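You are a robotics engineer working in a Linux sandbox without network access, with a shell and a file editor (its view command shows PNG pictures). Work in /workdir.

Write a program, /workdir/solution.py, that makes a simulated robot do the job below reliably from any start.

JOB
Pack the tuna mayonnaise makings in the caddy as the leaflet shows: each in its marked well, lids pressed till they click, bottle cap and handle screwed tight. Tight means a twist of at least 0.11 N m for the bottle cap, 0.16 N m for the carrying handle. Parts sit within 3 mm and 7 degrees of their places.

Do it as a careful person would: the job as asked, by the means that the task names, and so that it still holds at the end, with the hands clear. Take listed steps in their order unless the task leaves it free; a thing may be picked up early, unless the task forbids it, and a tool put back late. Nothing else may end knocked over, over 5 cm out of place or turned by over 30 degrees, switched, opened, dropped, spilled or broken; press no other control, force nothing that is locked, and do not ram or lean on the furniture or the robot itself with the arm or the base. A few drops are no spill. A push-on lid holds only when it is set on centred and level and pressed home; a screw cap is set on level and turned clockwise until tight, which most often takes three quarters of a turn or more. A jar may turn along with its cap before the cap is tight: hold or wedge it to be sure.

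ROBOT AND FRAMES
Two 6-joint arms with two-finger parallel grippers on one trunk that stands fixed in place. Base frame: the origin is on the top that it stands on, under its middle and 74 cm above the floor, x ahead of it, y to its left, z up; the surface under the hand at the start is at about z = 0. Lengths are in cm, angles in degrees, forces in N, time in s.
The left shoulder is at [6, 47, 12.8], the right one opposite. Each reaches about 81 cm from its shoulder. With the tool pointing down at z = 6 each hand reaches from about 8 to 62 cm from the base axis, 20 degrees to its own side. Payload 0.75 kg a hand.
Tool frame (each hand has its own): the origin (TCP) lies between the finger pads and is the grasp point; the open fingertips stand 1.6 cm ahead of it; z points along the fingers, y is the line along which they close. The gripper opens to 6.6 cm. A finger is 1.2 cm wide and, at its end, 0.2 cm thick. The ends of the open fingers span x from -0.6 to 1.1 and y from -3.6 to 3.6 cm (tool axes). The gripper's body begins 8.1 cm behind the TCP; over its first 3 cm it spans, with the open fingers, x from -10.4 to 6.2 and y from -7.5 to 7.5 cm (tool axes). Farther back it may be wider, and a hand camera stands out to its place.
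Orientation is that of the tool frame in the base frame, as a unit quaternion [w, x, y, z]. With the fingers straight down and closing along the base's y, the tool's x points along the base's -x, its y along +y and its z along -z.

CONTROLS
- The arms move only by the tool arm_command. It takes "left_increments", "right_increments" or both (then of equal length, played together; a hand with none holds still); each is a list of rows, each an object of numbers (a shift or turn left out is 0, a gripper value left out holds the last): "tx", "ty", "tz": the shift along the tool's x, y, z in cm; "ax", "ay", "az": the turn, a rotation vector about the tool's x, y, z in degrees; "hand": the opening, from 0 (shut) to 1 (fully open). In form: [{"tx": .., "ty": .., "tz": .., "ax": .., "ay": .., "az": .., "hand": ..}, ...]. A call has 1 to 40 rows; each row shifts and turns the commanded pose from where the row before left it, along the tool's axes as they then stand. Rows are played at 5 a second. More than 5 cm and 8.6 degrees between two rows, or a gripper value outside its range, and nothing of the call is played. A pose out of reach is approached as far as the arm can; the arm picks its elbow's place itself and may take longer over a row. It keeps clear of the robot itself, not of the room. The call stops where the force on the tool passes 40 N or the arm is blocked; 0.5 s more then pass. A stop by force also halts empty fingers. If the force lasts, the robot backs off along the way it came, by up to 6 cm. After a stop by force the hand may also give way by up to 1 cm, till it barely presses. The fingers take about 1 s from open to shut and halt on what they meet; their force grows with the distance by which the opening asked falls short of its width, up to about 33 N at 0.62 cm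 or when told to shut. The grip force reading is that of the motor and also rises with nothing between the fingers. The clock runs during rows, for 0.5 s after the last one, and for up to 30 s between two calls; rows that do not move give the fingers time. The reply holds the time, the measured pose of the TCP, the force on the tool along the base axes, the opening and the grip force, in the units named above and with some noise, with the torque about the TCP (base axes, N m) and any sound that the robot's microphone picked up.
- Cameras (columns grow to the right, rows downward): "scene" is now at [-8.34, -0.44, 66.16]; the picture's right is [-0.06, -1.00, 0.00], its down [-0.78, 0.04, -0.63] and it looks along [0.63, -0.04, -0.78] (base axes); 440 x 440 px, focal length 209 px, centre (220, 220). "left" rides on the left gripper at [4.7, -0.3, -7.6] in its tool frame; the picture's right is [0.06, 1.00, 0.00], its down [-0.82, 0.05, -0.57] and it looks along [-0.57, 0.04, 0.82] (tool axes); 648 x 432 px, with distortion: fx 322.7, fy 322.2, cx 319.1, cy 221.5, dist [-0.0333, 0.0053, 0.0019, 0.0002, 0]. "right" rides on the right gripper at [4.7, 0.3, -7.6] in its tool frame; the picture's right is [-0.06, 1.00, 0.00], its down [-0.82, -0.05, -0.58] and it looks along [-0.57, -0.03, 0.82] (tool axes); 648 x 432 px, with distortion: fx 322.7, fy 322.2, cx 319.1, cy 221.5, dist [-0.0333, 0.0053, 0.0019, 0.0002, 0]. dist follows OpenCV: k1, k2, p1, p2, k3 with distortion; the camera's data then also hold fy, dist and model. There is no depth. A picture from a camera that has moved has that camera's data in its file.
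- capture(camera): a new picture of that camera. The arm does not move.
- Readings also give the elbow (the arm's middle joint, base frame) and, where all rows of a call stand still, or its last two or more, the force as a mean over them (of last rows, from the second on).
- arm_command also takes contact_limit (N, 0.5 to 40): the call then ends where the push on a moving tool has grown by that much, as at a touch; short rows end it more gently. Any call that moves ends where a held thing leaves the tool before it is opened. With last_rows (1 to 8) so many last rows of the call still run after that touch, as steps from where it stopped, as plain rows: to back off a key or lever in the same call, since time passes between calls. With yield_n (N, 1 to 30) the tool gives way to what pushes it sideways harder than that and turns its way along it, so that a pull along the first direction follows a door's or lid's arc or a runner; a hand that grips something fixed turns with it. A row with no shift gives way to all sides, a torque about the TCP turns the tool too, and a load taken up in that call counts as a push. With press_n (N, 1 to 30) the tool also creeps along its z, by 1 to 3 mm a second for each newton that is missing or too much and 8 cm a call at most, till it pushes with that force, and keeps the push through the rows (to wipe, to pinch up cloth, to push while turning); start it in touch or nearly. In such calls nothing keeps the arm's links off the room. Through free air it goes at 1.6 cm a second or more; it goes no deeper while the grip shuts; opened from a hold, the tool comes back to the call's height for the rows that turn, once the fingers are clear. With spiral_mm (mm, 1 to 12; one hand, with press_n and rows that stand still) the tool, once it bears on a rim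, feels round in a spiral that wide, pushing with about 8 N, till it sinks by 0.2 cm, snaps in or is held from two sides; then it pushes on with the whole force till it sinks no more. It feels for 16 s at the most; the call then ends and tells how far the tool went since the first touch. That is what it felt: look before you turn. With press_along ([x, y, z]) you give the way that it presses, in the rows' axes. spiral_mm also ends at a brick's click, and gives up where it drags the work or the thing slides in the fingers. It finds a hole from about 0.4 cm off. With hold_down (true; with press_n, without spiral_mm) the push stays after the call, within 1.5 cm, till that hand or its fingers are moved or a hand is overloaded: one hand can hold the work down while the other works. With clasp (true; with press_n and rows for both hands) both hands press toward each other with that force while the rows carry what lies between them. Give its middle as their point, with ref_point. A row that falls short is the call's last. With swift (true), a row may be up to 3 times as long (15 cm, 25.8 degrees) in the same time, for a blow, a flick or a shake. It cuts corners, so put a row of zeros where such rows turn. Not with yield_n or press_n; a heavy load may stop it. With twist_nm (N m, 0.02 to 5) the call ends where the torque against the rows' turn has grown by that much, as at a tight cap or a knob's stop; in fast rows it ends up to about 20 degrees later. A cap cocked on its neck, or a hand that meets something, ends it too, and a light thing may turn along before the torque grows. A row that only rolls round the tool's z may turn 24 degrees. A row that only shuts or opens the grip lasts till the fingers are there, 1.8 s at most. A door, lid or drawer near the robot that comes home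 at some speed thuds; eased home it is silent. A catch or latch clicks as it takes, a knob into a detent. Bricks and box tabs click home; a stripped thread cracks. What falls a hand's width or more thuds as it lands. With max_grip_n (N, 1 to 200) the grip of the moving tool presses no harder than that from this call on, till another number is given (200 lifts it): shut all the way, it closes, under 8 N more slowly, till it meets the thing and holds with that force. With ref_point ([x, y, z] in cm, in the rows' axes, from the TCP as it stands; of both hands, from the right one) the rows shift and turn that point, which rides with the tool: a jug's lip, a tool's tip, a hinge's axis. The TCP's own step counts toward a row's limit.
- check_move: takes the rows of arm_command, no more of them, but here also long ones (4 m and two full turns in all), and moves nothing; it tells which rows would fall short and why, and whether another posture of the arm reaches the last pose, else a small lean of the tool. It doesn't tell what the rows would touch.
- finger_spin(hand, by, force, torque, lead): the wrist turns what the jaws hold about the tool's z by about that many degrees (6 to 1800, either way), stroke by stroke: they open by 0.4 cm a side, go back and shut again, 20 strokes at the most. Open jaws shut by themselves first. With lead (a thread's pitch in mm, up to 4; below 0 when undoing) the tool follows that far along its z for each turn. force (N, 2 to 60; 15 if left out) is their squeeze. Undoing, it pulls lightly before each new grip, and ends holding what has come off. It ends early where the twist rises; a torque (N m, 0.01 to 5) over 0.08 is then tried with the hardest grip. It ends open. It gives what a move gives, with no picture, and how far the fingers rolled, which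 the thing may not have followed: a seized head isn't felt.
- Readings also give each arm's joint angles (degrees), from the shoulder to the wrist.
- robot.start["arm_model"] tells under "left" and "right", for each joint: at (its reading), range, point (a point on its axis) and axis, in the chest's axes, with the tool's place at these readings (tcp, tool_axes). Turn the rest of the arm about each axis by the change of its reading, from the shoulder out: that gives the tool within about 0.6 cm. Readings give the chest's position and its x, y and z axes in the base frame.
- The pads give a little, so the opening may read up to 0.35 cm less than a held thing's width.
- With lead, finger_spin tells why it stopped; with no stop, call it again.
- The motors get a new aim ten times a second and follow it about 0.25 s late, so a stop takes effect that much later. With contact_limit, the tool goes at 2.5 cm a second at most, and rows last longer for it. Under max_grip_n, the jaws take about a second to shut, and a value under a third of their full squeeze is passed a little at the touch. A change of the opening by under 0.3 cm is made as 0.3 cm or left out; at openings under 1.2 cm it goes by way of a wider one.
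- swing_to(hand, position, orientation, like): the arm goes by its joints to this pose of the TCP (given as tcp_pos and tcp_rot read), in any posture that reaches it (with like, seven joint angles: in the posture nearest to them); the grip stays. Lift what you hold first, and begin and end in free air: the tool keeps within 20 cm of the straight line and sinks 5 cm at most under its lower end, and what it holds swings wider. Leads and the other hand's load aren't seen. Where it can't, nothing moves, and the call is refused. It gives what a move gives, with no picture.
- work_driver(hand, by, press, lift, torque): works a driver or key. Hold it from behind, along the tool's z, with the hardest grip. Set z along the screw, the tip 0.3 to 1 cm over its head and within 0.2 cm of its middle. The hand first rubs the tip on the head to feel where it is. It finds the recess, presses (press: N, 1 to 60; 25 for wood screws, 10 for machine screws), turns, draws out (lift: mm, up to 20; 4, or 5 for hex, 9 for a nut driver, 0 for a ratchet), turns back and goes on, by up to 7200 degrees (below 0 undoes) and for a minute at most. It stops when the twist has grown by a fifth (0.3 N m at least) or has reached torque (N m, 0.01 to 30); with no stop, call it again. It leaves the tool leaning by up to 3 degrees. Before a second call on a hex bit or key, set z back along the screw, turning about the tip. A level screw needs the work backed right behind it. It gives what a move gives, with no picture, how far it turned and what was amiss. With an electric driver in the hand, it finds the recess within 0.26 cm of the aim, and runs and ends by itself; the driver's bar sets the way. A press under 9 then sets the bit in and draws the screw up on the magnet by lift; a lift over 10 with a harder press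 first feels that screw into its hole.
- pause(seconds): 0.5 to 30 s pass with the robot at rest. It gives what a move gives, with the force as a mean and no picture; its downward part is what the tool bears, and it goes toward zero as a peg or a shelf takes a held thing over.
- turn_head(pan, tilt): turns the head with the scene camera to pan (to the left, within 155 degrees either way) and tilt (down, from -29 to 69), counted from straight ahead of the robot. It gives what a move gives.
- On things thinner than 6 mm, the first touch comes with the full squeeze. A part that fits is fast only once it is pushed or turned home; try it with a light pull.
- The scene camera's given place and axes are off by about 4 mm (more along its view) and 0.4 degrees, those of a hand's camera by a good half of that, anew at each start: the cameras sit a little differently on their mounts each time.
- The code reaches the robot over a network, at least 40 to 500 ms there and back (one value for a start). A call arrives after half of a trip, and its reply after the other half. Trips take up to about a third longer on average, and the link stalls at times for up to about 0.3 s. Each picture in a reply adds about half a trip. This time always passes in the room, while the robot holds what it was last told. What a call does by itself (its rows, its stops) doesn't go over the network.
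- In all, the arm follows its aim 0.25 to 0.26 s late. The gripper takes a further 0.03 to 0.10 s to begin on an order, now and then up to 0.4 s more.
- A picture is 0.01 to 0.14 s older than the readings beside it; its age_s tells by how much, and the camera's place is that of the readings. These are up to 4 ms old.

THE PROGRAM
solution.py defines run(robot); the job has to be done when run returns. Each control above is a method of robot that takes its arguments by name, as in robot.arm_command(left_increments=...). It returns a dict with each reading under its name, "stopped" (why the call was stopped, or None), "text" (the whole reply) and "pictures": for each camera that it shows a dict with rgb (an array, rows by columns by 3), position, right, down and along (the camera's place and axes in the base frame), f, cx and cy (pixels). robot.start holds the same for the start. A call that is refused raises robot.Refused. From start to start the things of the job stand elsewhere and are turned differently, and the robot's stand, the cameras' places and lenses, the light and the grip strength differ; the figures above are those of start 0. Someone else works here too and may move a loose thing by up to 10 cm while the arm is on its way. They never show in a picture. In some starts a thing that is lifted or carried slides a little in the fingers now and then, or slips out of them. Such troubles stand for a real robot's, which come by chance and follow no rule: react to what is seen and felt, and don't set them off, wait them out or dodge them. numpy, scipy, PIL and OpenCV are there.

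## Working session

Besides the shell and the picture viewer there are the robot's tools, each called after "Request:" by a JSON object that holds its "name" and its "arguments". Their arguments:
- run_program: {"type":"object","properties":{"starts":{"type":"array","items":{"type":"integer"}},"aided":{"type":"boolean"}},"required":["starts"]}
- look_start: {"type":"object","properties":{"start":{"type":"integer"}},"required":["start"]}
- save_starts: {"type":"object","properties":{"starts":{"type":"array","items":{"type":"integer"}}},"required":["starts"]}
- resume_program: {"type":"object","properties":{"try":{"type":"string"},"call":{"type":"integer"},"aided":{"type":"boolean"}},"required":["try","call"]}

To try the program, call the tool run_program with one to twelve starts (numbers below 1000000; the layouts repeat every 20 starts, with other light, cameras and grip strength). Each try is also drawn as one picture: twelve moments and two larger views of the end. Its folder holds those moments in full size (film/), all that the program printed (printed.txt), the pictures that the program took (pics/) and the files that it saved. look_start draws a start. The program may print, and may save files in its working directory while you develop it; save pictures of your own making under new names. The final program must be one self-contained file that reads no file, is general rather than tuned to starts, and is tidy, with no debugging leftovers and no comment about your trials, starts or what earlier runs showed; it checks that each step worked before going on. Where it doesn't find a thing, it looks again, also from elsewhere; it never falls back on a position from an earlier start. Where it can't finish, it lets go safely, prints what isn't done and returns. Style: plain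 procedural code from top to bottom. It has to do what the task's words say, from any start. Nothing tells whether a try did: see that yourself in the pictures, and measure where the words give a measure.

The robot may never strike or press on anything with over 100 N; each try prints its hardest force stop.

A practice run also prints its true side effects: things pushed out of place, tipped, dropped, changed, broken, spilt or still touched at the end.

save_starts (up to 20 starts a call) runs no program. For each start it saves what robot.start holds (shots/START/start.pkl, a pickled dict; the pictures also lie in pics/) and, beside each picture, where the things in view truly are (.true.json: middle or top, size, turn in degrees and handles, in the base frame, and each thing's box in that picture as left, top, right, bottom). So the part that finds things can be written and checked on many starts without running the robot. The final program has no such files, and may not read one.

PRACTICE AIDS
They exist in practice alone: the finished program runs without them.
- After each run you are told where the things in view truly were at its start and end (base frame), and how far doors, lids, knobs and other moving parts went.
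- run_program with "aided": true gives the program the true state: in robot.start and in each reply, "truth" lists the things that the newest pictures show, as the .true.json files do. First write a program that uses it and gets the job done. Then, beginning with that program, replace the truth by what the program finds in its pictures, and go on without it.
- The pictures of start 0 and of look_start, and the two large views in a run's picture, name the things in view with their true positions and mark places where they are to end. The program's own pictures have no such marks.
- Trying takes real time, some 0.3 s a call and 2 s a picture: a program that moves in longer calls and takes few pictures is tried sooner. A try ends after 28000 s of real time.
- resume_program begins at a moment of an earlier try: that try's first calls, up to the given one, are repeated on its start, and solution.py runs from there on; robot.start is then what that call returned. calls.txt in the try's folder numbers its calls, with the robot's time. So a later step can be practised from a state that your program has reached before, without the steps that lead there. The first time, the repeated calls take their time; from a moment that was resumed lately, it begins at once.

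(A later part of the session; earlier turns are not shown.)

Request:
{"name": "resume_program", "arguments": {"try": "011_start0", "call": 335, "aided": true}}

```text
start 0: the program ran to its end; ended at 771 s after 76 calls; force stops 0; side effects: none; picture: runs/015_start0/film.png
truly, at the start (base frame, cm): red tomato pot middle [32.0, 16.0, 3.6], turned -90.0 degrees; yellow tuna pot middle [30.6, -39.3, 3.6], turned -165.0 degrees; green cucumber pot middle [35.1, 32.9, 3.6], turned 34.0 degrees; purple olive pot middle [29.5, -24.5, 3.6], turned 103.0 degrees; blue mayonnaise pot middle [40.0, 16.0, 3.6], turned -90.0 degrees; lemon juice bottle middle [58.0, 31.2, 2.1], turned -55.0 degrees; pot lid middle [40.0, -22.0, 1.8], turned -90.0 degrees; pot lid middle [41.9, -37.6, 1.8], turned 66.0 degrees; pot lid middle [44.3, 26.6, 1.8], turned 176.0 degrees; pot lid middle [48.2, 11.1, 1.8], turned -132.0 degrees; pot lid middle [42.2, -29.2, 1.8], turned -180.0 degrees; bottle cap middle [46.7, -17.8, 2.1], turned 120.0 degrees; carrying handle middle [47.8, -8.0, 2.3], turned -60.0 degrees; wooden caddy middle [31.7, -3.0, 3.4], turned -90.0 degrees; makings board middle [36.0, -3.0, 1.4], turned -90.0 degrees; caddy leaflet middle [63.0, -3.0, 13.3], turned -90.0 degrees
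truly, at the end (base frame, cm): red tomato pot middle [27.5, 5.6, 4.8], turned -101.0 degrees; yellow tuna pot middle [27.5, -2.9, 4.8], turned -120.0 degrees; green cucumber pot middle [27.6, -11.4, 4.8], turned -9.0 degrees; purple olive pot middle [37.7, 5.5, 4.8], turned 120.0 degrees; blue mayonnaise pot middle [37.7, -3.1, 4.8], turned -109.0 degrees; lemon juice bottle middle [37.7, -11.5, 6.7], turned 87.0 degrees; pot lid middle [37.7, -3.1, 7.0], turned -98.0 degrees; pot lid middle [27.6, -11.4, 7.0], turned 114.0 degrees; pot lid middle [27.5, -2.9, 7.0], turned 128.0 degrees; pot lid middle [37.7, 5.5, 7.0], turned -107.0 degrees; pot lid middle [27.5, 5.6, 7.0], turned -141.0 degrees; bottle cap middle [37.7, -11.5, 10.5], turned 135.0 degrees; carrying handle middle [47.8, -8.0, 2.2], turned -60.0 degrees; wooden caddy middle [31.8, -3.0, 3.4], turned -90.0 degrees; makings board middle [36.0, -3.0, 1.4], turned -90.0 degrees; caddy leaflet middle [63.0, -3.0, 13.3], turned -90.0 degrees
lt 0.8
    [379] look 92 0.69 bottle true(caddy frame) [ 5.95 -8.5   2.5 ] tilt 0 yaw 90.0 | mine-true [ 0.01 -0.11 -0.24] tilt 0.4
saved bottle 379
    [382] look 52 0.68 cap true(caddy frame) [ 14.95 -14.8   -2.1 ] tilt 0 yaw 120.0 | mine-true [-0.15 -0.14  0.02] tilt 0.0
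    [386] closed right cap 2.88 [ 0.03 -0.07  0.2   0.18 -0.03 -0.01] q [34.8 34.2 76.8  2.4 67.7 -3.1]
    [388] grip 36 0.82 cap true(caddy frame) [ 14.85 -15.     0.4 ] tilt 1 yaw 119.0 | mine-true [-0.11 -0.08 -0.14] tilt 0.5
    [390] grip 36 0.80 cap true(caddy frame) [ 6.05 -8.6  12.  ] tilt 0 yaw 129.0 | mine-true [ 0.03 -0.04 -0.05] tilt 4.0
    caddy 71 0.71 [ 0.04 -0.08 -0.09 -0.    0.    0.02]
    [399] hover cap true(caddy frame) [ 5.85 -8.7   7.8 ] tilt 5 yaw 130.0 | mine-true [ 0.03 -0.02 -0.07] tilt 0.4
    down cap true(caddy frame) [ 5.95 -8.6   7.4 ] tilt 5 yaw 130.0 | mine-true [-0.09 -0.07 -0.07] tilt 0.6
    [401] press 5 F [0.58 0.23 5.88] tcp [ 6.05 -8.5   8.12]
    pressed cap true(caddy frame) [ 6.05 -8.5   6.9 ] tilt 0 yaw 128.0 | mine-true [-0.03 -0.06 -0.15] tilt 1.1
saved capset 401
['fingers rolled: 180.0', 'strokes: 4'] [0.03, 0.02, 0.01] 6.57 [47.7 20.9 80.9  1.3 72.3 -1.7]
    spun cap true(caddy frame) [ 5.95 -8.5   6.7 ] tilt 0 yaw -52.0 | mine-true [ 0.19 -0.21  0.13] tilt 0.6
    spun bottle true(caddy frame) [ 5.95 -8.5   2.5 ] tilt 0 yaw 88.0 | mine-true [ 0.01 -0.11 -0.24] tilt 0.4
['fingers rolled: 180.0', 'strokes: 3'] [0.0, -0.06, 0.08] 4.47 [48.  21.1 81.1  1.  72.8 -1.8]
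    spun cap true(caddy frame) [ 5.95 -8.5   6.6 ] tilt 0 yaw 128.0 | mine-true [-0.11 -0.28  0.01] tilt 0.8
    spun bottle true(caddy frame) [ 5.95 -8.5   2.5 ] tilt 0 yaw 87.0 | mine-true [ 0.01 -0.11 -0.24] tilt 0.4
['fingers rolled: 180.0', 'strokes: 3'] [-0.05, 0.06, 0.09] 4.47 [48.1 21.  81.2  1.2 72.2 -2. ]
    spun cap true(caddy frame) [ 5.95 -8.5   6.4 ] tilt 0 yaw -51.0 | mine-true [-0.09 -0.09  0.2 ] tilt 0.6
    spun bottle true(caddy frame) [ 5.95 -8.5   2.5 ] tilt 0 yaw 87.0 | mine-true [ 0.01 -0.11 -0.24] tilt 0.4
['fingers rolled: 180.0', 'strokes: 3'] [-0.01, 0.0, 0.02] 4.5 [48.1 21.1 80.9  1.2 72.6 85.5]
    spun cap true(caddy frame) [ 5.95 -8.5   6.3 ] tilt 0 yaw 135.0 | mine-true [-0.1   0.13  0.36] tilt 5.6
    spun bottle true(caddy frame) [ 5.95 -8.5   2.5 ] tilt 0 yaw 87.0 | mine-true [ 0.01 -0.11 -0.24] tilt 0.4
    [411] look 66 0.84 cap true(caddy frame) [ 5.95 -8.5   6.3 ] tilt 0 yaw 135.0 | mine-true [ 0.04 -0.08 -0.06] tilt 4.9
saved cap 411
```

```bash
cd /workdir && cat runs/015_start0/printed.txt | sed 's/true(caddy frame)//' | cut -c1-400 | head -22
```

```text
    [341] look 103 0.63 bottle  [26.25 34.2  -2.1 ] tilt 90 yaw -55.0 | mine-true [ 0.01 -0.    0.03] tilt 90.2
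    [345] closed left bottle 4.05 [ 0.15  0.05  0.57 -0.16  0.02  0.22] q [19.9 42.3 64.4 -3.2 73.8 55.3]
    [347] grip 67 0.60 bottle  [26.15 34.3   0.5 ] tilt 91 yaw -56.0 | mine-true [ 0.07  0.08 -0.09] tilt 92.2
    [351] grip 70 0.61 bottle  [-17.25   3.8    7.5 ] tilt 1 yaw -171.0 | mine-true [ 0.04 -0.11  0.14] tilt 0.3
    [362] closed right bottle 3.99 [-0.19  0.   -0.04 -0.01 -0.59  0.44] q [ 78.9  26.1  71.2   4.1  80.1 -18.4]
    [368] grip 80 0.63 bottle  [ -9.55 -18.3    8.5 ] tilt 1 yaw -171.0 | mine-true [ 0.    0.08 -0.32] tilt 0.4
    [370] grip 96 0.76 bottle  [ 5.75 -8.6   8.8 ] tilt 1 yaw 90.0 | mine-true [ 0.03 -0.04 -0.52] tilt 1.5
    caddy 70 0.99 [-0.03 -0.1  -0.14 -0.01  0.01  0.16]
    [374] hover bottle  [ 5.95 -8.5   5.1 ] tilt 0 yaw 90.0 | mine-true [-0.03 -0.06 -0.44] tilt 0.3
    down bottle  [ 6.05 -8.3   3.9 ] tilt 1 yaw 90.0 | mine-true [ 0.03 -0.07 -0.51] tilt 0.8
    [376] press 6 F [-0.38 -0.68  6.27] tcp [ 6.57 -8.41  4.95]
    pressed bottle  [ 6.05 -8.3   3.9 ] tilt 1 yaw 90.0 | mine-true [ 0.03 -0.08 -0.53] tilt 0.8
    [379] look 92 0.69 bottle  [ 5.95 -8.5   2.5 ] tilt 0 yaw 90.0 | mine-true [ 0.01 -0.11 -0.24] tilt 0.4
saved bottle 379
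    [382] look 52 0.68 cap  [ 14.95 -14.8   -2.1 ] tilt 0 yaw 120.0 | mine-true [-0.15 -0.14  0.02] tilt 0.0
    [386] closed right cap 2.88 [ 0.03 -0.07  0.2   0.18 -0.03 -0.01] q [34.8 34.2 76.8  2.4 67.7 -3.1]
    [388] grip 36 0.82 cap  [ 14.85 -15.     0.4 ] tilt 1 yaw 119.0 | mine-true [-0.11 -0.08 -0.14] tilt 0.5
    [390] grip 36 0.80 cap  [ 6.05 -8.6  12.  ] tilt 0 yaw 129.0 | mine-true [ 0.03 -0.04 -0.05] tilt 4.0
    caddy 71 0.71 [ 0.04 -0.08 -0.09 -0.    0.    0.02]
    [399] hover cap  [ 5.85 -8.7   7.8 ] tilt 5 yaw 130.0 | mine-true [ 0.03 -0.02 -0.07] tilt 0.4
    down cap  [ 5.95 -8.6   7.4 ] tilt 5 yaw 130.0 | mine-true [-0.09 -0.07 -0.07] tilt 0.6
    [401] press 5 F [0.58 0.23 5.88] tcp [ 6.05 -8.5   8.12]
```

```bash
cd /workdir && ls && ls src dev runs && cat build.sh && wc -l src/*.py dev/*.py && cat src/10_head.py src/20_geometry.py src/30_motion.py
```

```text
an1.py
an10.py
an11.py
an12.py
an13.py
an2.py
an3.py
an4.py
an5.py
an6.py
an7.py
an8.py
an9.py
build.sh
cal9.pkl
dev
fit1.pkl
fit5.pkl
fit9.pkl
kin.py
lib.py
mont.py
off.py
pics
runs
shapefit.py
shots
sight.pkl
solution.py
src
start0
v
vis.py
zoom.py
dev:
aid.py
exp.py
log.py
t1.py
t2.py
t3.py
t4.py
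t5.py
t6.py
trace.py

runs:
002_start1
003_start1
004_start1
005_start1
005_start5
005_start9
006_start9
007_start5
008_start0
008_start12
008_start15
008_start3
008_start4
009_start0
010_start0
011_start0
012_start0
013_start0
014_start0
015_start0

src:
10_head.py
20_geometry.py
30_motion.py
40_pictures.py
45_world.py
50_edges.py
52_parts.py
55_travel.py
60_calibrate.py
70_plan.py
75_handle.py
90_run.py
#!/bin/bash
cd /workdir
python3 - "$@" <<'PY'
import glob,sys
parts=[open(f).read().strip('\n') for f in sorted(glob.glob('src/*.py'))]
open('lib.py','w').write('\n\n\n'.join(parts)+'\n')
parts+=[open(f).read().strip('\n') for f in sys.argv[1:]]
open('solution.py','w').write('\n\n\n'.join(parts)+'\n')
PY
python3 -c "import solution"
   83 src/10_head.py
   87 src/20_geometry.py
   96 src/30_motion.py
   71 src/40_pictures.py
   97 src/45_world.py
  122 src/50_edges.py
   63 src/52_parts.py
   62 src/55_travel.py
   92 src/60_calibrate.py
   73 src/70_plan.py
  124 src/75_handle.py
    8 src/90_run.py
   33 dev/aid.py
   34 dev/exp.py
   22 dev/log.py
   21 dev/t1.py
   26 dev/t2.py
   61 dev/t3.py
   46 dev/t4.py
   26 dev/t5.py
   27 dev/t6.py
   17 dev/trace.py
 1291 total
"""Packs the tuna mayonnaise caddy in the order of its leaflet.

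The hands first calibrate themselves on the caddy's wells. Every part is then found in the hand
cameras' pictures, measured again in the grip, set in its place and checked there.
Lengths are in cm and angles in degrees. A pose is a 4 x 4 matrix; a part's frame has its origin
in the middle of its foot and its z along its axis.
"""
import cv2
import numpy as np
from scipy import ndimage
from scipy.optimize import least_squares
from scipy.spatial.transform import Rotation

# The robot.
SIDE = {'left': -1.0, 'right': 1.0}
UPPER_ARM = np.array([6.0, 0.0, 30.0])
FOREARM = 30.0
WRIST_TO_TCP = 20.0
JOINT_LOW = np.array([-120.0, -85.0, 20.0, -100.0, -100.0, -166.0])
JOINT_HIGH = np.array([120.0, 66.0, 160.0, 100.0, 121.0, 166.0])
ELBOW_OUT = 6.5
HAND_OUT = 58.0
DEAD_BAND = np.array([0.17, 0.45, 0.27, 0.15, 0.08, 0.2])
FULL_OPENING = 6.6
PAD_X = 0.25
TIP_Z = 1.65
PINCH = np.array([PAD_X, 0.0, 1.2])
# Cuts through a finger: z, x from, x to, and y from, y to, counted from the gripping face.
FINGER = np.array([[TIP_Z, -0.3, 0.85, 0.0, 0.2], [0.0, -0.9, 1.3, 0.1, 0.95],
                   [-3.0, -2.0, 1.95, 0.3, 2.2], [-4.2, -2.4, 2.7, 0.4, 3.5],
                   [-6.5, -2.7, 2.8, 0.5, 3.6]])
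# Boxes round the gripper's body: its rail, the camera, the bracket and the wrist (x from, x to,
# half width, z from, z to).
BODY = [(-3.4, 3.4, 7.5, -11.5, -7.8), (3.4, 6.2, 1.4, -10.0, -6.6), (-10.4, -3.4, 2.8, -14.0, -7.8),
        (-4.0, 4.0, 3.8, -24.0, -11.5)]

# The caddy, in a frame in the middle of its top, and the board that it stands on.
CADDY_TOP = 4.2
CADDY_HALF = np.array([9.75, 13.0])
WELLS = {'mayonnaise': (5.95, 0.0), 'olive': (5.95, 8.5), 'cucumber': (-4.25, -8.5),
         'tuna': (-4.25, 0.0), 'tomato': (-4.25, 8.5)}
WELL_RING = 3.15
WELL_DEPTH = 1.8
BOTTLE_WELL = (5.95, -8.5)
BOTTLE_WELL_HALF = 2.5
STUD = (0.85, -4.25)
STUD_HEIGHT = 1.4
BOARD_TOP = 1.2
BOARD_MIDDLE = (4.25, 0.0)
BOARD_HALF = np.array([15.0, 40.0])
PEG = (15.45, -7.0)
PEG_TOP = 2.8
STAGE = (-17.0, 3.0)
LEAFLET_FOOT = 21.0
LEAFLET_LEAN = 35.0
LEAFLET = (3.0, 24.0, 0.0, 0.0, 33.0)

# The parts as stacks of solids: half widths in x and y, corner radius, bottom and top.
SHAPES = {'pot': [(2.4, 2.4, 2.4, 0.15, 4.7)],
          'lid': [(2.8, 2.8, 2.8, 0.0, 1.13)],
          'cap': [(1.45, 1.45, 1.45, 0.0, 1.6)],
          'bottle': [(2.07, 2.07, 0.28, 0.2, 6.12), (1.5, 1.5, 1.5, 6.12, 7.0), (1.02, 1.02, 1.02, 7.0, 8.5)],
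          'handle': [(0.87, 0.87, 0.87, 0.0, 1.4), (0.81, 0.81, 0.81, 1.4, 9.8),
                     (1.2, 1.2, 1.2, 9.8, 10.8), (1.58, 1.58, 1.58, 10.8, 12.8)]}
GRIP_HEIGHT = {'pot': 3.5, 'lid': 0.7, 'cap': 0.95, 'bottle': 4.6, 'handle': 11.6}
SIDE_GRIP_HEIGHT = {'bottle': 2.2, 'handle': 7.0}
SQUEEZE = 22
LID_WINDOW = 1.9
LID_SEAT = 4.1
LEMON = (3.48, 1.3, 0.93)  # its height on the bottle, half width and half height

# Colours as log(red / green) and log(blue / green).
WOOD = np.array([0.2, -0.33])
TINTS = {'olive': (0.55, 0.8), 'mayonnaise': (-0.8, 0.65), 'tomato': (1.1, 0.0),
         'tuna': (0.18, -1.2), 'cucumber': (-0.85, -0.65)}

STATE = {}
ARMS = {}
THINGS = {}


class Setback(Exception):
    """A step did not work out; the caller may look again and retry."""
# ---------------------------------------------------------------- poses and kinematics

def shift(x=0.0, y=0.0, z=0.0):
    pose = np.eye(4)
    pose[:3, 3] = x, y, z
    return pose


def turn(axis, angle):
    i, j = {'x': (1, 2), 'y': (2, 0), 'z': (0, 1)}[axis]
    pose = np.eye(4)
    pose[i, i] = pose[j, j] = np.cos(np.radians(angle))
    pose[j, i] = np.sin(np.radians(angle))
    pose[i, j] = -pose[j, i]
    return pose


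def motion(step):
    """The pose made of a shift and a rotation vector."""
    pose = shift(*step[:3])
    pose[:3, :3] = cv2.Rodrigues(np.radians(np.asarray(step[3:], float)))[0]
    return pose


def step_of(pose):
    return np.r_[pose[:3, 3], Rotation.from_matrix(pose[:3, :3]).as_rotvec(degrees=True)]


def inv(pose):
    return np.linalg.inv(pose)


def apply(pose, points):
    return np.asarray(points, float) @ pose[:3, :3].T + pose[:3, 3]


def unit(vectors):
    return vectors / np.maximum(np.linalg.norm(vectors, axis=-1, keepdims=True), 1e-9)


def wrap(angle, period=360.0):
    return (angle + period / 2) % period - period / 2


def heading(vector):
    return np.degrees(np.arctan2(vector[1], vector[0]))


def tilt(pose):
    return np.degrees(np.arccos(np.clip(pose[2, 2], -1, 1)))


def pointing_down(yaw, lean=0.0):
    """Tool axes with the camera facing along yaw and the fingers leaning that way."""
    return turn('z', yaw) @ turn('y', 180 - lean)


def forward(hand, q):
    side = SIDE[hand]
    return (shift(*ARMS[hand]['shoulder']) @ turn('z', side * q[0]) @ turn('y', q[1])
            @ shift(*UPPER_ARM) @ turn('y', q[2]) @ shift(z=FOREARM) @ turn('z', side * q[3])
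            @ turn('y', q[4]) @ turn('z', side * q[5]) @ shift(z=WRIST_TO_TCP))


def inverse(hand, pose):
    """Joint angles for a tool pose, elbow up and forearm unflipped; a straight arm if too far."""
    wrist = pose[:3, 3] - WRIST_TO_TCP * pose[:3, 2] - ARMS[hand]['shoulder']
    upper, span = np.linalg.norm(UPPER_ARM), np.linalg.norm(wrist)
    crook = heading(UPPER_ARM[::-2])
    slope = heading((wrist[2], np.hypot(wrist[0], wrist[1])))
    near, far = np.degrees(np.arccos(np.clip(
        [(upper ** 2 + span ** 2 - FOREARM ** 2) / (2 * upper * span),
         (FOREARM ** 2 + span ** 2 - upper ** 2) / (2 * FOREARM * span)], -1, 1)))
    rest = (turn('z', heading(wrist)) @ turn('y', slope + far)).T[:3, :3] @ pose[:3, :3]
    roll, pitch, spin = heading(rest[:2, 2]), tilt(rest), heading((-rest[2, 0], rest[2, 1]))
    if abs(roll) > 90:
        roll, pitch, spin = wrap(roll + 180), -pitch, wrap(spin + 180)
    side = SIDE[hand]
    return np.array([side * heading(wrist), slope - near - crook, near + far + crook,
                     side * roll, pitch, side * spin])


def joint_room(hand, pose):
    """Degrees by which the tightest joint stays inside its range, the elbow kept from swinging out."""
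    q = inverse(hand, pose) - ARMS[hand]['offsets']
    elbow = turn('z', SIDE[hand] * q[0]) @ turn('y', q[1]) @ shift(*UPPER_ARM)
    return min((q - JOINT_LOW).min(), (JOINT_HIGH - q).min(), 2 * (ELBOW_OUT + SIDE[hand] * elbow[1, 3]))
# ---------------------------------------------------------------- moving the arms

def call(control, **arguments):
    """Uses a control of the robot and keeps its readings."""
    try:
        reply = getattr(STATE['robot'], control)(**arguments)
    except STATE['robot'].Refused as refusal:
        raise Setback(f'{control} was refused: {refusal}')
    if 'left_tcp_pos' in reply:
        STATE['reading'] = reply
    return reply


def read_pose(hand):
    """The tool's pose as the motors report it."""
    w, x, y, z = STATE['reading'][hand + '_tcp_rot']
    pose = shift(*STATE['reading'][hand + '_tcp_pos'])
    pose[:3, :3] = Rotation.from_quat([x, y, z, w]).as_matrix()
    return pose


def read_joints(hand):
    return np.delete(np.array(STATE['reading'][hand + '_joint angles'], float), 2)


def corrected(hand, q, pose, offsets):
    """Where something on the hand truly is that the motors report at this pose."""
    return forward(hand, q + offsets) @ inv(forward(hand, q)) @ pose


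def tool_pose(hand):
    return corrected(hand, read_joints(hand), read_pose(hand), ARMS[hand]['offsets'])


def opening(hand):
    return STATE['reading'][hand + '_gripper_width']


def line(hand, start, end, stride=3.0):
    """Poses along a straight way; the tool spins the way round that its wrist allows."""
    change = SIDE[hand] * (inverse(hand, end) - inverse(hand, start))
    spin = change[0] - change[5]
    rest = step_of(inv(turn('z', spin) @ start) @ end)[3:]
    if np.linalg.norm(step_of(inv(start) @ end)[3:]) < np.linalg.norm(rest) and abs(spin) < 90:
        spin, rest = 0.0, step_of(inv(start) @ end)[3:]
    way = end[:3, 3] - start[:3, 3]
    count = int(max(np.linalg.norm(way) / stride, (abs(spin) + np.linalg.norm(rest)) / 7.0)) + 1
    poses = []
    for part in np.arange(1, count + 1) / count:
        pose = turn('z', spin * part) @ start @ motion(np.r_[0, 0, 0, rest * part])
        pose[:3, 3] = start[:3, 3] + way * part
        poses.append(pose)
    return poses


def follow(hand, poses, **options):
    """Moves the tool through true poses. Each joint is led by its friction's dead band."""
    arm = ARMS[hand]
    for first in range(0, len(poses), 40):
        q = inverse(hand, tool_pose(hand)) - arm['offsets']
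        lead, rows = arm['lead'], []
        aim = forward(hand, q + lead)
        for pose in poses[first:first + 40]:
            goal = inverse(hand, pose) - arm['offsets']
            share = np.minimum(np.abs(goal - q) / 0.15, 1.0) ** 2
            lead = lead + share * (np.sign(goal - q) * DEAD_BAND - lead)
            q, last, aim = goal, aim, forward(hand, goal + lead)
            rows.append(dict(zip(('tx', 'ty', 'tz', 'ax', 'ay', 'az'), step_of(inv(last) @ aim).tolist())))
        reply = call('arm_command', **{hand + '_increments': rows}, **options)
        reached = inverse(hand, tool_pose(hand)) - arm['offsets']
        arm['lead'] = np.clip(q + lead - reached, -DEAD_BAND, DEAD_BAND)
        if reply['stopped']:
            break
    return reply


def move(hand, pose, stride=3.0, **options):
    return follow(hand, line(hand, tool_pose(hand), pose, stride), **options)


def settle(hand, pose, within=0.1, point=(PAD_X, 0.0, 1.0), tries=12):
    """Nudges the tool until the given point on it is where it should be; tells what is left."""
    for attempt in range(tries + 1):
        now = tool_pose(hand)
        miss = apply(now, point) - apply(pose, point)
        left = max(np.hypot(miss[0], miss[1]), 0.6 * abs(miss[2]),
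                   0.08 * np.linalg.norm(step_of(inv(now) @ pose)[3:]))
        if left <= within * (1 + 0.05 * attempt) or attempt == tries:
            return left
        move(hand, pose)


def set_opening(hand, width, **options):
    """Opens or shuts the fingers and waits for them."""
    row = {'hand': float(np.clip(width / FULL_OPENING, 0, 1))}
    return call('arm_command', **{hand + '_increments': [row] * 3}, **options)
```

```bash
cd /workdir && cat src/40_pictures.py src/45_world.py src/50_edges.py src/52_parts.py
```

```text
# ---------------------------------------------------------------- pictures

def make_view(picture, hand=None):
    """A picture with what the searches need: colour features, a mask and the camera's pose."""
    reported = shift(*picture['position'])
    axes = np.array([picture['right'], picture['down'], picture['along']], float).T
    reported[:3, :3] = Rotation.from_matrix(axes).as_matrix()
    image = cv2.GaussianBlur(picture['rgb'].astype(np.float32), (0, 0), 0.6)
    logs = np.log(image + 8)
    view = {'hand': hand, 'image': image, 'reported': reported, 'camera': reported,
            'colour': np.dstack([logs.mean(2), logs[..., 0] - logs[..., 1], logs[..., 2] - logs[..., 1]]),
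            'focal': np.array([picture['f'], picture.get('fy', picture['f'])], float),
            'centre': np.array([picture['cx'], picture['cy']], float) - 0.5,
            'lens': np.array(picture.get('dist', np.zeros(5)), float),
            'free': np.ones(image.shape[:2], np.float32)}
    if hand:
        view.update(joints=read_joints(hand), on_tool=inv(read_pose(hand)) @ reported, opening=opening(hand))
        place_camera(view)
    return view


def place_camera(view):
    """Puts the view's camera where the calibration says, and masks the fingers."""
    arm = ARMS[view['hand']]
    view['camera'] = corrected(view['hand'], view['joints'], view['reported'], arm['offsets']) @ motion(arm['mount'])
    view['tool'] = view['camera'] @ inv(view['on_tool'] @ motion(arm['mount']))
    hidden = np.zeros(view['free'].shape, np.uint8)
    for side in (-1, 1):
        cuts = [[(x, side * (view['opening'] / 2 + y), z) for x in (x0, x1) for y in (y0, y1)]
                for z, x0, x1, y0, y1 in FINGER]
        for near, far in zip(cuts, cuts[1:]):
            corners = project(view, apply(view['tool'], near + far))
            cv2.fillConvexPoly(hidden, cv2.convexHull(np.round(corners).astype(np.int32)), 1)
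    view['free'] = 1 - cv2.dilate(hidden, np.ones((7, 7), np.uint8)).astype(np.float32)


def photograph(camera):
    picture = call('capture', camera=camera)['pictures'][camera]
    return make_view(picture, camera if camera in SIDE else None)


def project(view, points):
    """Pixels of points in the base frame."""
    local = (np.asarray(points, float) - view['camera'][:3, 3]) @ view['camera'][:3, :3]
    depth = np.maximum(local[..., 2], 0.2)
    x, y = local[..., 0] / depth, local[..., 1] / depth
    k1, k2, p1, p2, k3 = view['lens']
    r2 = np.minimum(x * x + y * y, 3.0)
    gain = 1 + r2 * (k1 + r2 * (k2 + r2 * k3))
    bent = np.stack([x * gain + 2 * p1 * x * y + p2 * (r2 + 2 * x * x),
                     y * gain + p1 * (r2 + 2 * y * y) + 2 * p2 * x * y], -1)
    return np.clip(bent * view['focal'] + view['centre'], -5000, 5000)


def on_level(view, pixels, z):
    """The points at height z that these pixels show."""
    matrix = np.diag(np.r_[view['focal'], 1.0])
    matrix[:2, 2] = view['centre']
    flat = cv2.undistortPoints(np.asarray(pixels, float).reshape(-1, 1, 2), matrix, view['lens']).reshape(-1, 2)
    rays = np.c_[flat, np.ones(len(flat))] @ view['camera'][:3, :3].T
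    eye = view['camera'][:3, 3]
    return eye + rays * ((z - eye[2]) / np.minimum(rays[:, 2], -1e-3))[:, None]


def sample(layer, pixels):
    """Values of a picture layer at pixels of any shape; zero outside the picture."""
    flat = np.asarray(pixels, np.float32).reshape(-1, 2)
    padded = np.zeros((-(-len(flat) // 1000) * 1000, 2), np.float32)
    padded[:len(flat)] = flat
    values = cv2.remap(layer, padded.reshape(-1, 1000, 2), None, cv2.INTER_LINEAR)
    return values.reshape(len(padded), -1)[:len(flat)].reshape(np.shape(pixels)[:-1] + layer.shape[2:])
# ---------------------------------------------------------------- what stands where

def solids(without=(), moved=(None, None)):
    """All known solids but the named ones, with one part moved: their names, frames and sizes."""
    caddy = STATE['caddy']
    table = caddy @ shift(z=-CADDY_TOP)
    listed = [('table', table, (200, 200, 0, -10, 0)),
              ('board', table @ shift(*BOARD_MIDDLE), (*BOARD_HALF, 0, -1, BOARD_TOP)),
              ('caddy', table, (*CADDY_HALF, 0.3, 0, CADDY_TOP)),
              ('stud', caddy @ shift(*STUD), (0.6, 0.6, 0.6, -1, STUD_HEIGHT)),
              ('peg', table @ shift(*PEG), (0.35, 0.35, 0.35, 0, PEG_TOP)),
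              ('leaflet', table @ shift(LEAFLET_FOOT) @ turn('y', LEAFLET_LEAN) @ shift(3), LEAFLET),
              ('mast', np.eye(4), (3.0, 3.0, 3.0, 0, 70)), ('mast', np.eye(4), (6.0, 6.0, 6.0, 0, 2))]
    for name, thing in THINGS.items():
        pose = moved[1] if name == moved[0] else pose_of(name)
        listed += [(name, pose, solid) for solid in SHAPES[thing['kind']] if pose is not None]
    for hand in SIDE:
        tool = tool_pose(hand)
        listed += [('wall', shift(y=SIDE[hand] * (HAND_OUT + 20)), (200, 20, 0, 0, 200))]
        listed += [(hand, tool @ shift((x0 + x1) / 2), ((x1 - x0) / 2, half, 0, z0, z1)) for x0, x1, half, z0, z1 in BODY]
        listed += [(hand, tool @ shift(PAD_X, side * (opening(hand) / 2 + half)), (wide, half, 0, z0, z1))
                   for side in (-1, 1) for wide, half, z0, z1 in ((1.0, 0.45, -0.5, TIP_Z), (2.3, 1.3, -7.8, -0.5))]
    names, frames, sizes = zip(*(solid for solid in listed if solid[0] not in without))
    return np.array(names), inv(np.array(frames)).astype(np.float32), np.array(sizes, np.float32)


def pose_of(name):
    for hand, arm in ARMS.items():
        if arm['held'] == name:
            return tool_pose(hand) @ arm['grip']
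    return THINGS[name]['pose']


def distances(points, world):
    """How far each point is outside each solid: an array of solids by points."""
    _, frames, sizes = world
    x, y, z = (frames[:, :3, :3] @ np.asarray(points, np.float32).T + frames[:, :3, 3:]).transpose(1, 0, 2)
    half_x, half_y, corner, low, high = sizes.T[:, :, None]

    def joined(a, b):
        return np.hypot(np.maximum(a, 0), np.maximum(b, 0)) + np.minimum(np.maximum(a, b), 0)

    return joined(joined(np.abs(x) - half_x + corner, np.abs(y) - half_y + corner) - corner,
                  np.maximum(low - z, z - high))


def in_sight_of(view, points, moved=(None, None)):
    """Which of these points no solid hides from the view's camera."""
    rays = view['camera'][:3, 3] - points
    steps = np.r_[0.3, 0.6, np.arange(1.0, 14.0, 0.7)]
    along = points[:, None] + unit(rays)[:, None] * steps[:, None]
    world = solids(('table', 'board', 'leaflet', 'wall', 'mast', 'left', 'right'), moved)
    depth = distances(along.reshape(-1, 3), world).min(0).reshape(len(points), len(steps))
    central = -unit(rays) @ view['camera'][:3, 2] > 0.55
    return central & (depth > np.interp(steps, (0.3, 2.0, 4.0), (-0.1, -0.05, 0.15))).all(1)


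def perimeter(solid, spacing):
    """Points round a solid's cross-section, and their outward normals."""
    half_x, half_y, corner = solid[:3]
    points, normals = [], []
    for quarter, signs in enumerate(np.array([[1, 1], [-1, 1], [-1, -1], [1, -1]])):
        middle = signs * (half_x - corner, half_y - corner)
        count = max(3, int(corner * np.pi / 2 / spacing))
        angles = (quarter + (np.arange(count) + 0.5) / count) * np.pi / 2
        normals += list(np.c_[np.cos(angles), np.sin(angles)])
        points += list(middle + corner * np.array(normals[-count:]))
        ahead = np.round([-np.sin(quarter * np.pi / 2), np.cos(quarter * np.pi / 2)])
        onward = np.array([-ahead[1], ahead[0]])
        for length in np.arange(spacing / 2, -2 * middle @ onward, spacing):
            points.append(middle + corner * ahead + length * onward)
            normals.append(ahead)
    return np.pad(points, ((0, 0), (0, 1))), np.pad(normals, ((0, 0), (0, 1)))


def skin(kind):
    """Points on a part's surface."""
    return np.vstack([perimeter(solid, 1.2)[0] + (0, 0, z) for solid in SHAPES[kind]
                      for z in np.linspace(solid[3], solid[4], 2 + int((solid[4] - solid[3]) / 1.6))])


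def hand_points(width):
    """Points on the gripper at this opening."""
    points = []
    for z in (TIP_Z, 1.1, 0.5, 0.0, -0.8, -1.6, -2.4, -3.3, -4.2, -5.4, -6.5):
        x0, x1, y0, y1 = (np.interp(-z, -FINGER[:, 0], column) for column in FINGER[:, 1:].T)
        points += [(x, side * (width / 2 + y), z) for side in (-1, 1) for y in (y0, y1)
                   for x in np.linspace(x0, x1, 3)]
    for x0, x1, half, z0, z1 in BODY:
        xs, ys, zs = (np.linspace(a, b, 2 + int((b - a) / 2.3)) for a, b in ((x0, x1), (-half, half), (z0, z1)))
        points += [(x, y, z) for x in xs for y in ys for z in zs if x in (x0, x1) or abs(y) == half or z == z1]
    return np.array(points)


def room(points, world):
    """The least distance from these points to any solid."""
    return float(distances(points.reshape(-1, 3), world).min())
# ---------------------------------------------------------------- fitting outlines to pictures
# An outline is an array with a row for each edge point: its place, the edge's direction, the
# direction to the edge's outer side, and the weights of brightness and the two colour features
# that make the inner side score higher than the outer (all zero: any change of colour will do).

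ANY = (0.0, 0.0, 0.0)
BRIGHT = (1.5, 0.0, 0.0)


def edge_rows(points, along, outward, contrast):
    return np.hstack([np.broadcast_to(np.asarray(part, float), np.shape(points))
                      for part in (points, along, outward, contrast)])


def circle(radius, z, contrast, middle=(0.0, 0.0), count=48):
    angles = np.linspace(0, 2 * np.pi, count, endpoint=False)
    radial = np.c_[np.cos(angles), np.sin(angles), np.zeros(count)]
    return edge_rows(np.r_[middle, z] + radius * radial, np.cross([0, 0, 1], radial), radial, contrast)


def segment(start, end, outward, contrast, spacing=0.35):
    start, end = np.asarray(start, float), np.asarray(end, float)
    count = max(2, int(np.linalg.norm(end - start) / spacing))
    points = start + ((np.arange(count) + 0.5) / count)[:, None] * (end - start)
    return edge_rows(points, unit(end - start), outward, contrast)


def rectangle(half, z, contrast, middle=(0.0, 0.0), spacing=0.35):
    sides = []
    for outward in np.array([[1, 0, 0], [0, 1, 0], [-1, 0, 0], [0, -1, 0]]):
        mid = np.r_[middle, z] + outward * np.r_[half, 0]
        run_on = 0.88 * np.cross([0, 0, 1], outward) * np.r_[half, 0]
        sides.append(segment(mid - run_on, mid + run_on, outward, contrast, spacing))
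    return np.vstack(sides)


def tint_contrast(tint, ground):
    difference = np.asarray(tint) - ground
    return np.r_[0.0, difference / (difference @ difference)]


def edge_pixels(view, pose, outline):
    """Pixels of the outline's points, and the unit normals to their outer side."""
    pixels = project(view, apply(pose, outline[:, :3]))
    along = project(view, apply(pose, outline[:, :3] + 0.01 * outline[:, 3:6])) - pixels
    outward = project(view, apply(pose, outline[:, :3] + 0.01 * outline[:, 6:9])) - pixels
    normals = unit(np.c_[along[:, 1], -along[:, 0]])
    return pixels, normals * np.where((normals * outward).sum(1) < 0, -1, 1)[:, None]


def step_strength(steps, contrast):
    """How well changes of the colour features, inner less outer, answer to the expected ones."""
    unsigned = np.linalg.norm(steps * [1.5, 2.5, 2.5], axis=-1)
    return np.where(np.abs(contrast).sum(-1) > 0, (steps * contrast).sum(-1), unsigned)


def trace(view, pose, outline, reach):
    """Seeks each point's edge across the outline: its pixel and normal, if found and if in sight."""
    pixels, normals = edge_pixels(view, pose, outline)
    across = np.arange(-reach - 3, reach + 3.01, 0.5)
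    track = pixels[:, None] + across[:, None] * normals[:, None]
    free = ndimage.binary_erosion(sample(view['free'], track) > 0.99, np.ones((1, 9)))
    slope = -2 * ndimage.gaussian_filter1d(sample(view['colour'], track), 2, axis=1, order=1, mode='nearest')
    strength = step_strength(slope, outline[:, None, 9:]) * free
    best = (np.minimum(strength, 0.3) * (1 - 0.6 * (across / (reach + 3)) ** 2) + 0.05 * strength).argmax(1)
    rows = np.arange(len(outline))
    change = np.linalg.norm(ndimage.gaussian_filter1d(sample(view['image'], track), 1.5, axis=1, order=1,
                                                      mode='nearest'), axis=2)
    near = np.clip(best[:, None] + np.arange(-3, 4), 1, len(across) - 2)
    peak = near[rows, change[rows[:, None], near].argmax(1)]
    before, top, after = (change[rows, peak + k] for k in (-1, 0, 1))
    found = (strength[rows, best] > 0.035) & (top >= before) & (top >= after)
    place = across[peak] + 0.25 * np.clip((before - after) / np.minimum(before - 2 * top + after, -1e-6), -2, 2)
    return pixels + place[:, None] * normals, normals, found, free[:, len(across) // 2]


def fit(views, pose, outline_for, spread, reaches=(8, 4, 3)):
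    """Moves a pose until its outline lies on the pictures' edges.

    spread tells how far the pose may be off along and about its own axes. The result holds the
    pose, the count and share of the visible points that agree, and the pose's covariance."""
    spread = np.maximum(np.asarray(spread, float), 1e-3)
    step, agree, visible, covariance = np.zeros(6), 0, 0, np.diag(spread ** 2)
    for reach in reaches:
        marks, visible = [], 0
        for view in views:
            outline = outline_for(view, pose @ motion(step))
            if len(outline):
                pixels, normals, found, in_sight = trace(view, pose @ motion(step), outline, reach)
                found &= in_sight
                marks.append((view, outline[found, :3], pixels[found], normals[found]))
                visible += in_sight.sum()

        def misses(trial):
            moved = pose @ motion(trial)
            return np.concatenate([np.zeros(0)] + [((project(seen, apply(moved, points)) - at) * across).sum(1)
                                                   for seen, points, at, across in marks])

        for _ in range(5):
            miss = misses(step)
            slopes = np.array([misses(step + nudge) - miss for nudge in 1e-3 * np.eye(6)]).T / 1e-3
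            weights = 1 / (1 + (miss / (0.22 * reach)) ** 2) ** 1.5 / 2.0
            covariance = inv(slopes.T @ (slopes * weights[:, None]) + np.diag(spread ** -2.0))
            step = step - covariance @ (slopes.T @ (weights * miss) + step / spread ** 2)
        agree = int((np.abs(misses(step)) < 1.2).sum())
    return {'pose': pose @ motion(step), 'agree': agree, 'share': agree / max(visible, 1),
            'covariance': covariance}


def scan(view, pose, outline, shifts, gap=3.0):
    """Scores the outline at the pose moved by each of these shifts in the base frame."""
    _, normals = edge_pixels(view, pose, outline)
    pixels = project(view, apply(pose, outline[:, :3]) + shifts[:, None])
    inner, outer = pixels - gap * normals, pixels + gap * normals
    free = (sample(view['free'], inner) > 0.99) & (sample(view['free'], outer) > 0.99)
    strength = step_strength(sample(view['colour'], inner) - sample(view['colour'], outer), outline[:, 9:])
    return (np.clip(strength, -0.7, 0.7) * free).mean(1) / 0.7


def level_shifts(reach, spacing):
    steps = np.arange(-reach, reach + 1e-6, spacing)
    return np.array([(x, y, 0.0) for x in steps for y in steps])
# ---------------------------------------------------------------- the parts' outlines

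def solid_outline(solid, eye, rim, crease=None, ends=(True, True), spacing=0.3):
    """The silhouette of a solid seen from the eye, and the crease round the end that faces it."""
    low, high = solid[3:]
    points, normals = perimeter(solid, spacing)
    facing = ((eye - points) * normals).sum(1) > 0
    up = np.array([0.0, 0.0, 1.0])
    rows = []
    for z, outward, seen, wanted in ((low, -up, eye[2] < low, ends[0]), (high, up, eye[2] > high, ends[1])):
        along = np.cross(up, normals)
        if wanted:
            rows.append(edge_rows(points + z * up, along, normals + outward, rim)[facing != seen])
        if wanted and seen and crease is not None:
            rows.append(edge_rows(points + z * up, along, normals - outward, crease)[facing])
    points, normals = perimeter(solid, 0.05)
    facing = ((eye - points) * normals).sum(1) > 0
    for k in np.flatnonzero(facing != np.roll(facing, 1)):
        rows.append(segment(points[k] + low * up, points[k] + high * up, normals[k], rim, spacing))
    return np.vstack([np.zeros((0, 12))] + rows)


def lemon_outline(eye):
    """The lemons on the faces of the bottle that are turned to the eye."""
    angles = np.linspace(0, 2 * np.pi, 28, endpoint=False)
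    angles = angles[np.abs(np.sin(angles)) > 0.3]
    cos, sin, zero = np.cos(angles), np.sin(angles), 0 * angles
    middle = np.array([SHAPES['bottle'][0][0], 0.0, LEMON[0]])
    face = edge_rows(middle + np.c_[zero, LEMON[1] * cos, LEMON[2] * sin], np.c_[zero, -LEMON[1] * sin, LEMON[2] * cos],
                     np.c_[zero, cos, sin], (0.0, 0.0, -0.8))
    rows = [np.zeros((0, 12))]
    for quarter in (turn('z', angle)[:3, :3] for angle in range(0, 360, 90)):
        if unit(eye - quarter @ middle) @ quarter[:, 0] > 0.25:
            rows.append(np.hstack([face[:, k:k + 3] @ quarter.T for k in (0, 3, 6)] + [face[:, 9:]]))
    return np.vstack(rows)


def part_outline(name, eye):
    """The edges that a part shows to an eye at this place in the part's frame."""
    kind = THINGS[name]['kind']
    shape = SHAPES[kind]
    if kind == 'pot':
        return solid_outline(shape[0], eye, ANY, ANY)
    if kind == 'lid':
        window = circle(LID_WINDOW, shape[0][4] * (eye[2] > 0), np.negative(BRIGHT), count=36)
        return np.vstack([solid_outline(shape[0], eye, ANY, BRIGHT), window])
    if kind == 'cap':
        return solid_outline(shape[0], eye, ANY, BRIGHT, spacing=0.2)
    if kind == 'bottle':
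        return np.vstack([solid_outline(shape[0], eye, ANY, ANY), lemon_outline(eye),
                          solid_outline(shape[2], eye, ANY, ANY, ends=(False, True), spacing=0.2)])
    return np.vstack([solid_outline(shape[0], eye, ANY, ends=(True, False), spacing=0.2),
                      solid_outline(shape[1], eye, ANY, ends=(False, False)),
                      solid_outline(shape[3], eye, ANY, ends=(False, True), spacing=0.2)])


def fit_part(name, views, pose, spread, reaches=(8, 4, 3)):
    """Fits a part's outline to the pictures, leaving out the edges that something hides."""
    def visible_outline(view, trial):
        outline = part_outline(name, apply(inv(trial), view['camera'][:3, 3]))
        return outline[in_sight_of(view, apply(trial, outline[:, :3]), (name, trial))]

    return fit(views, pose, visible_outline, spread, reaches)
```

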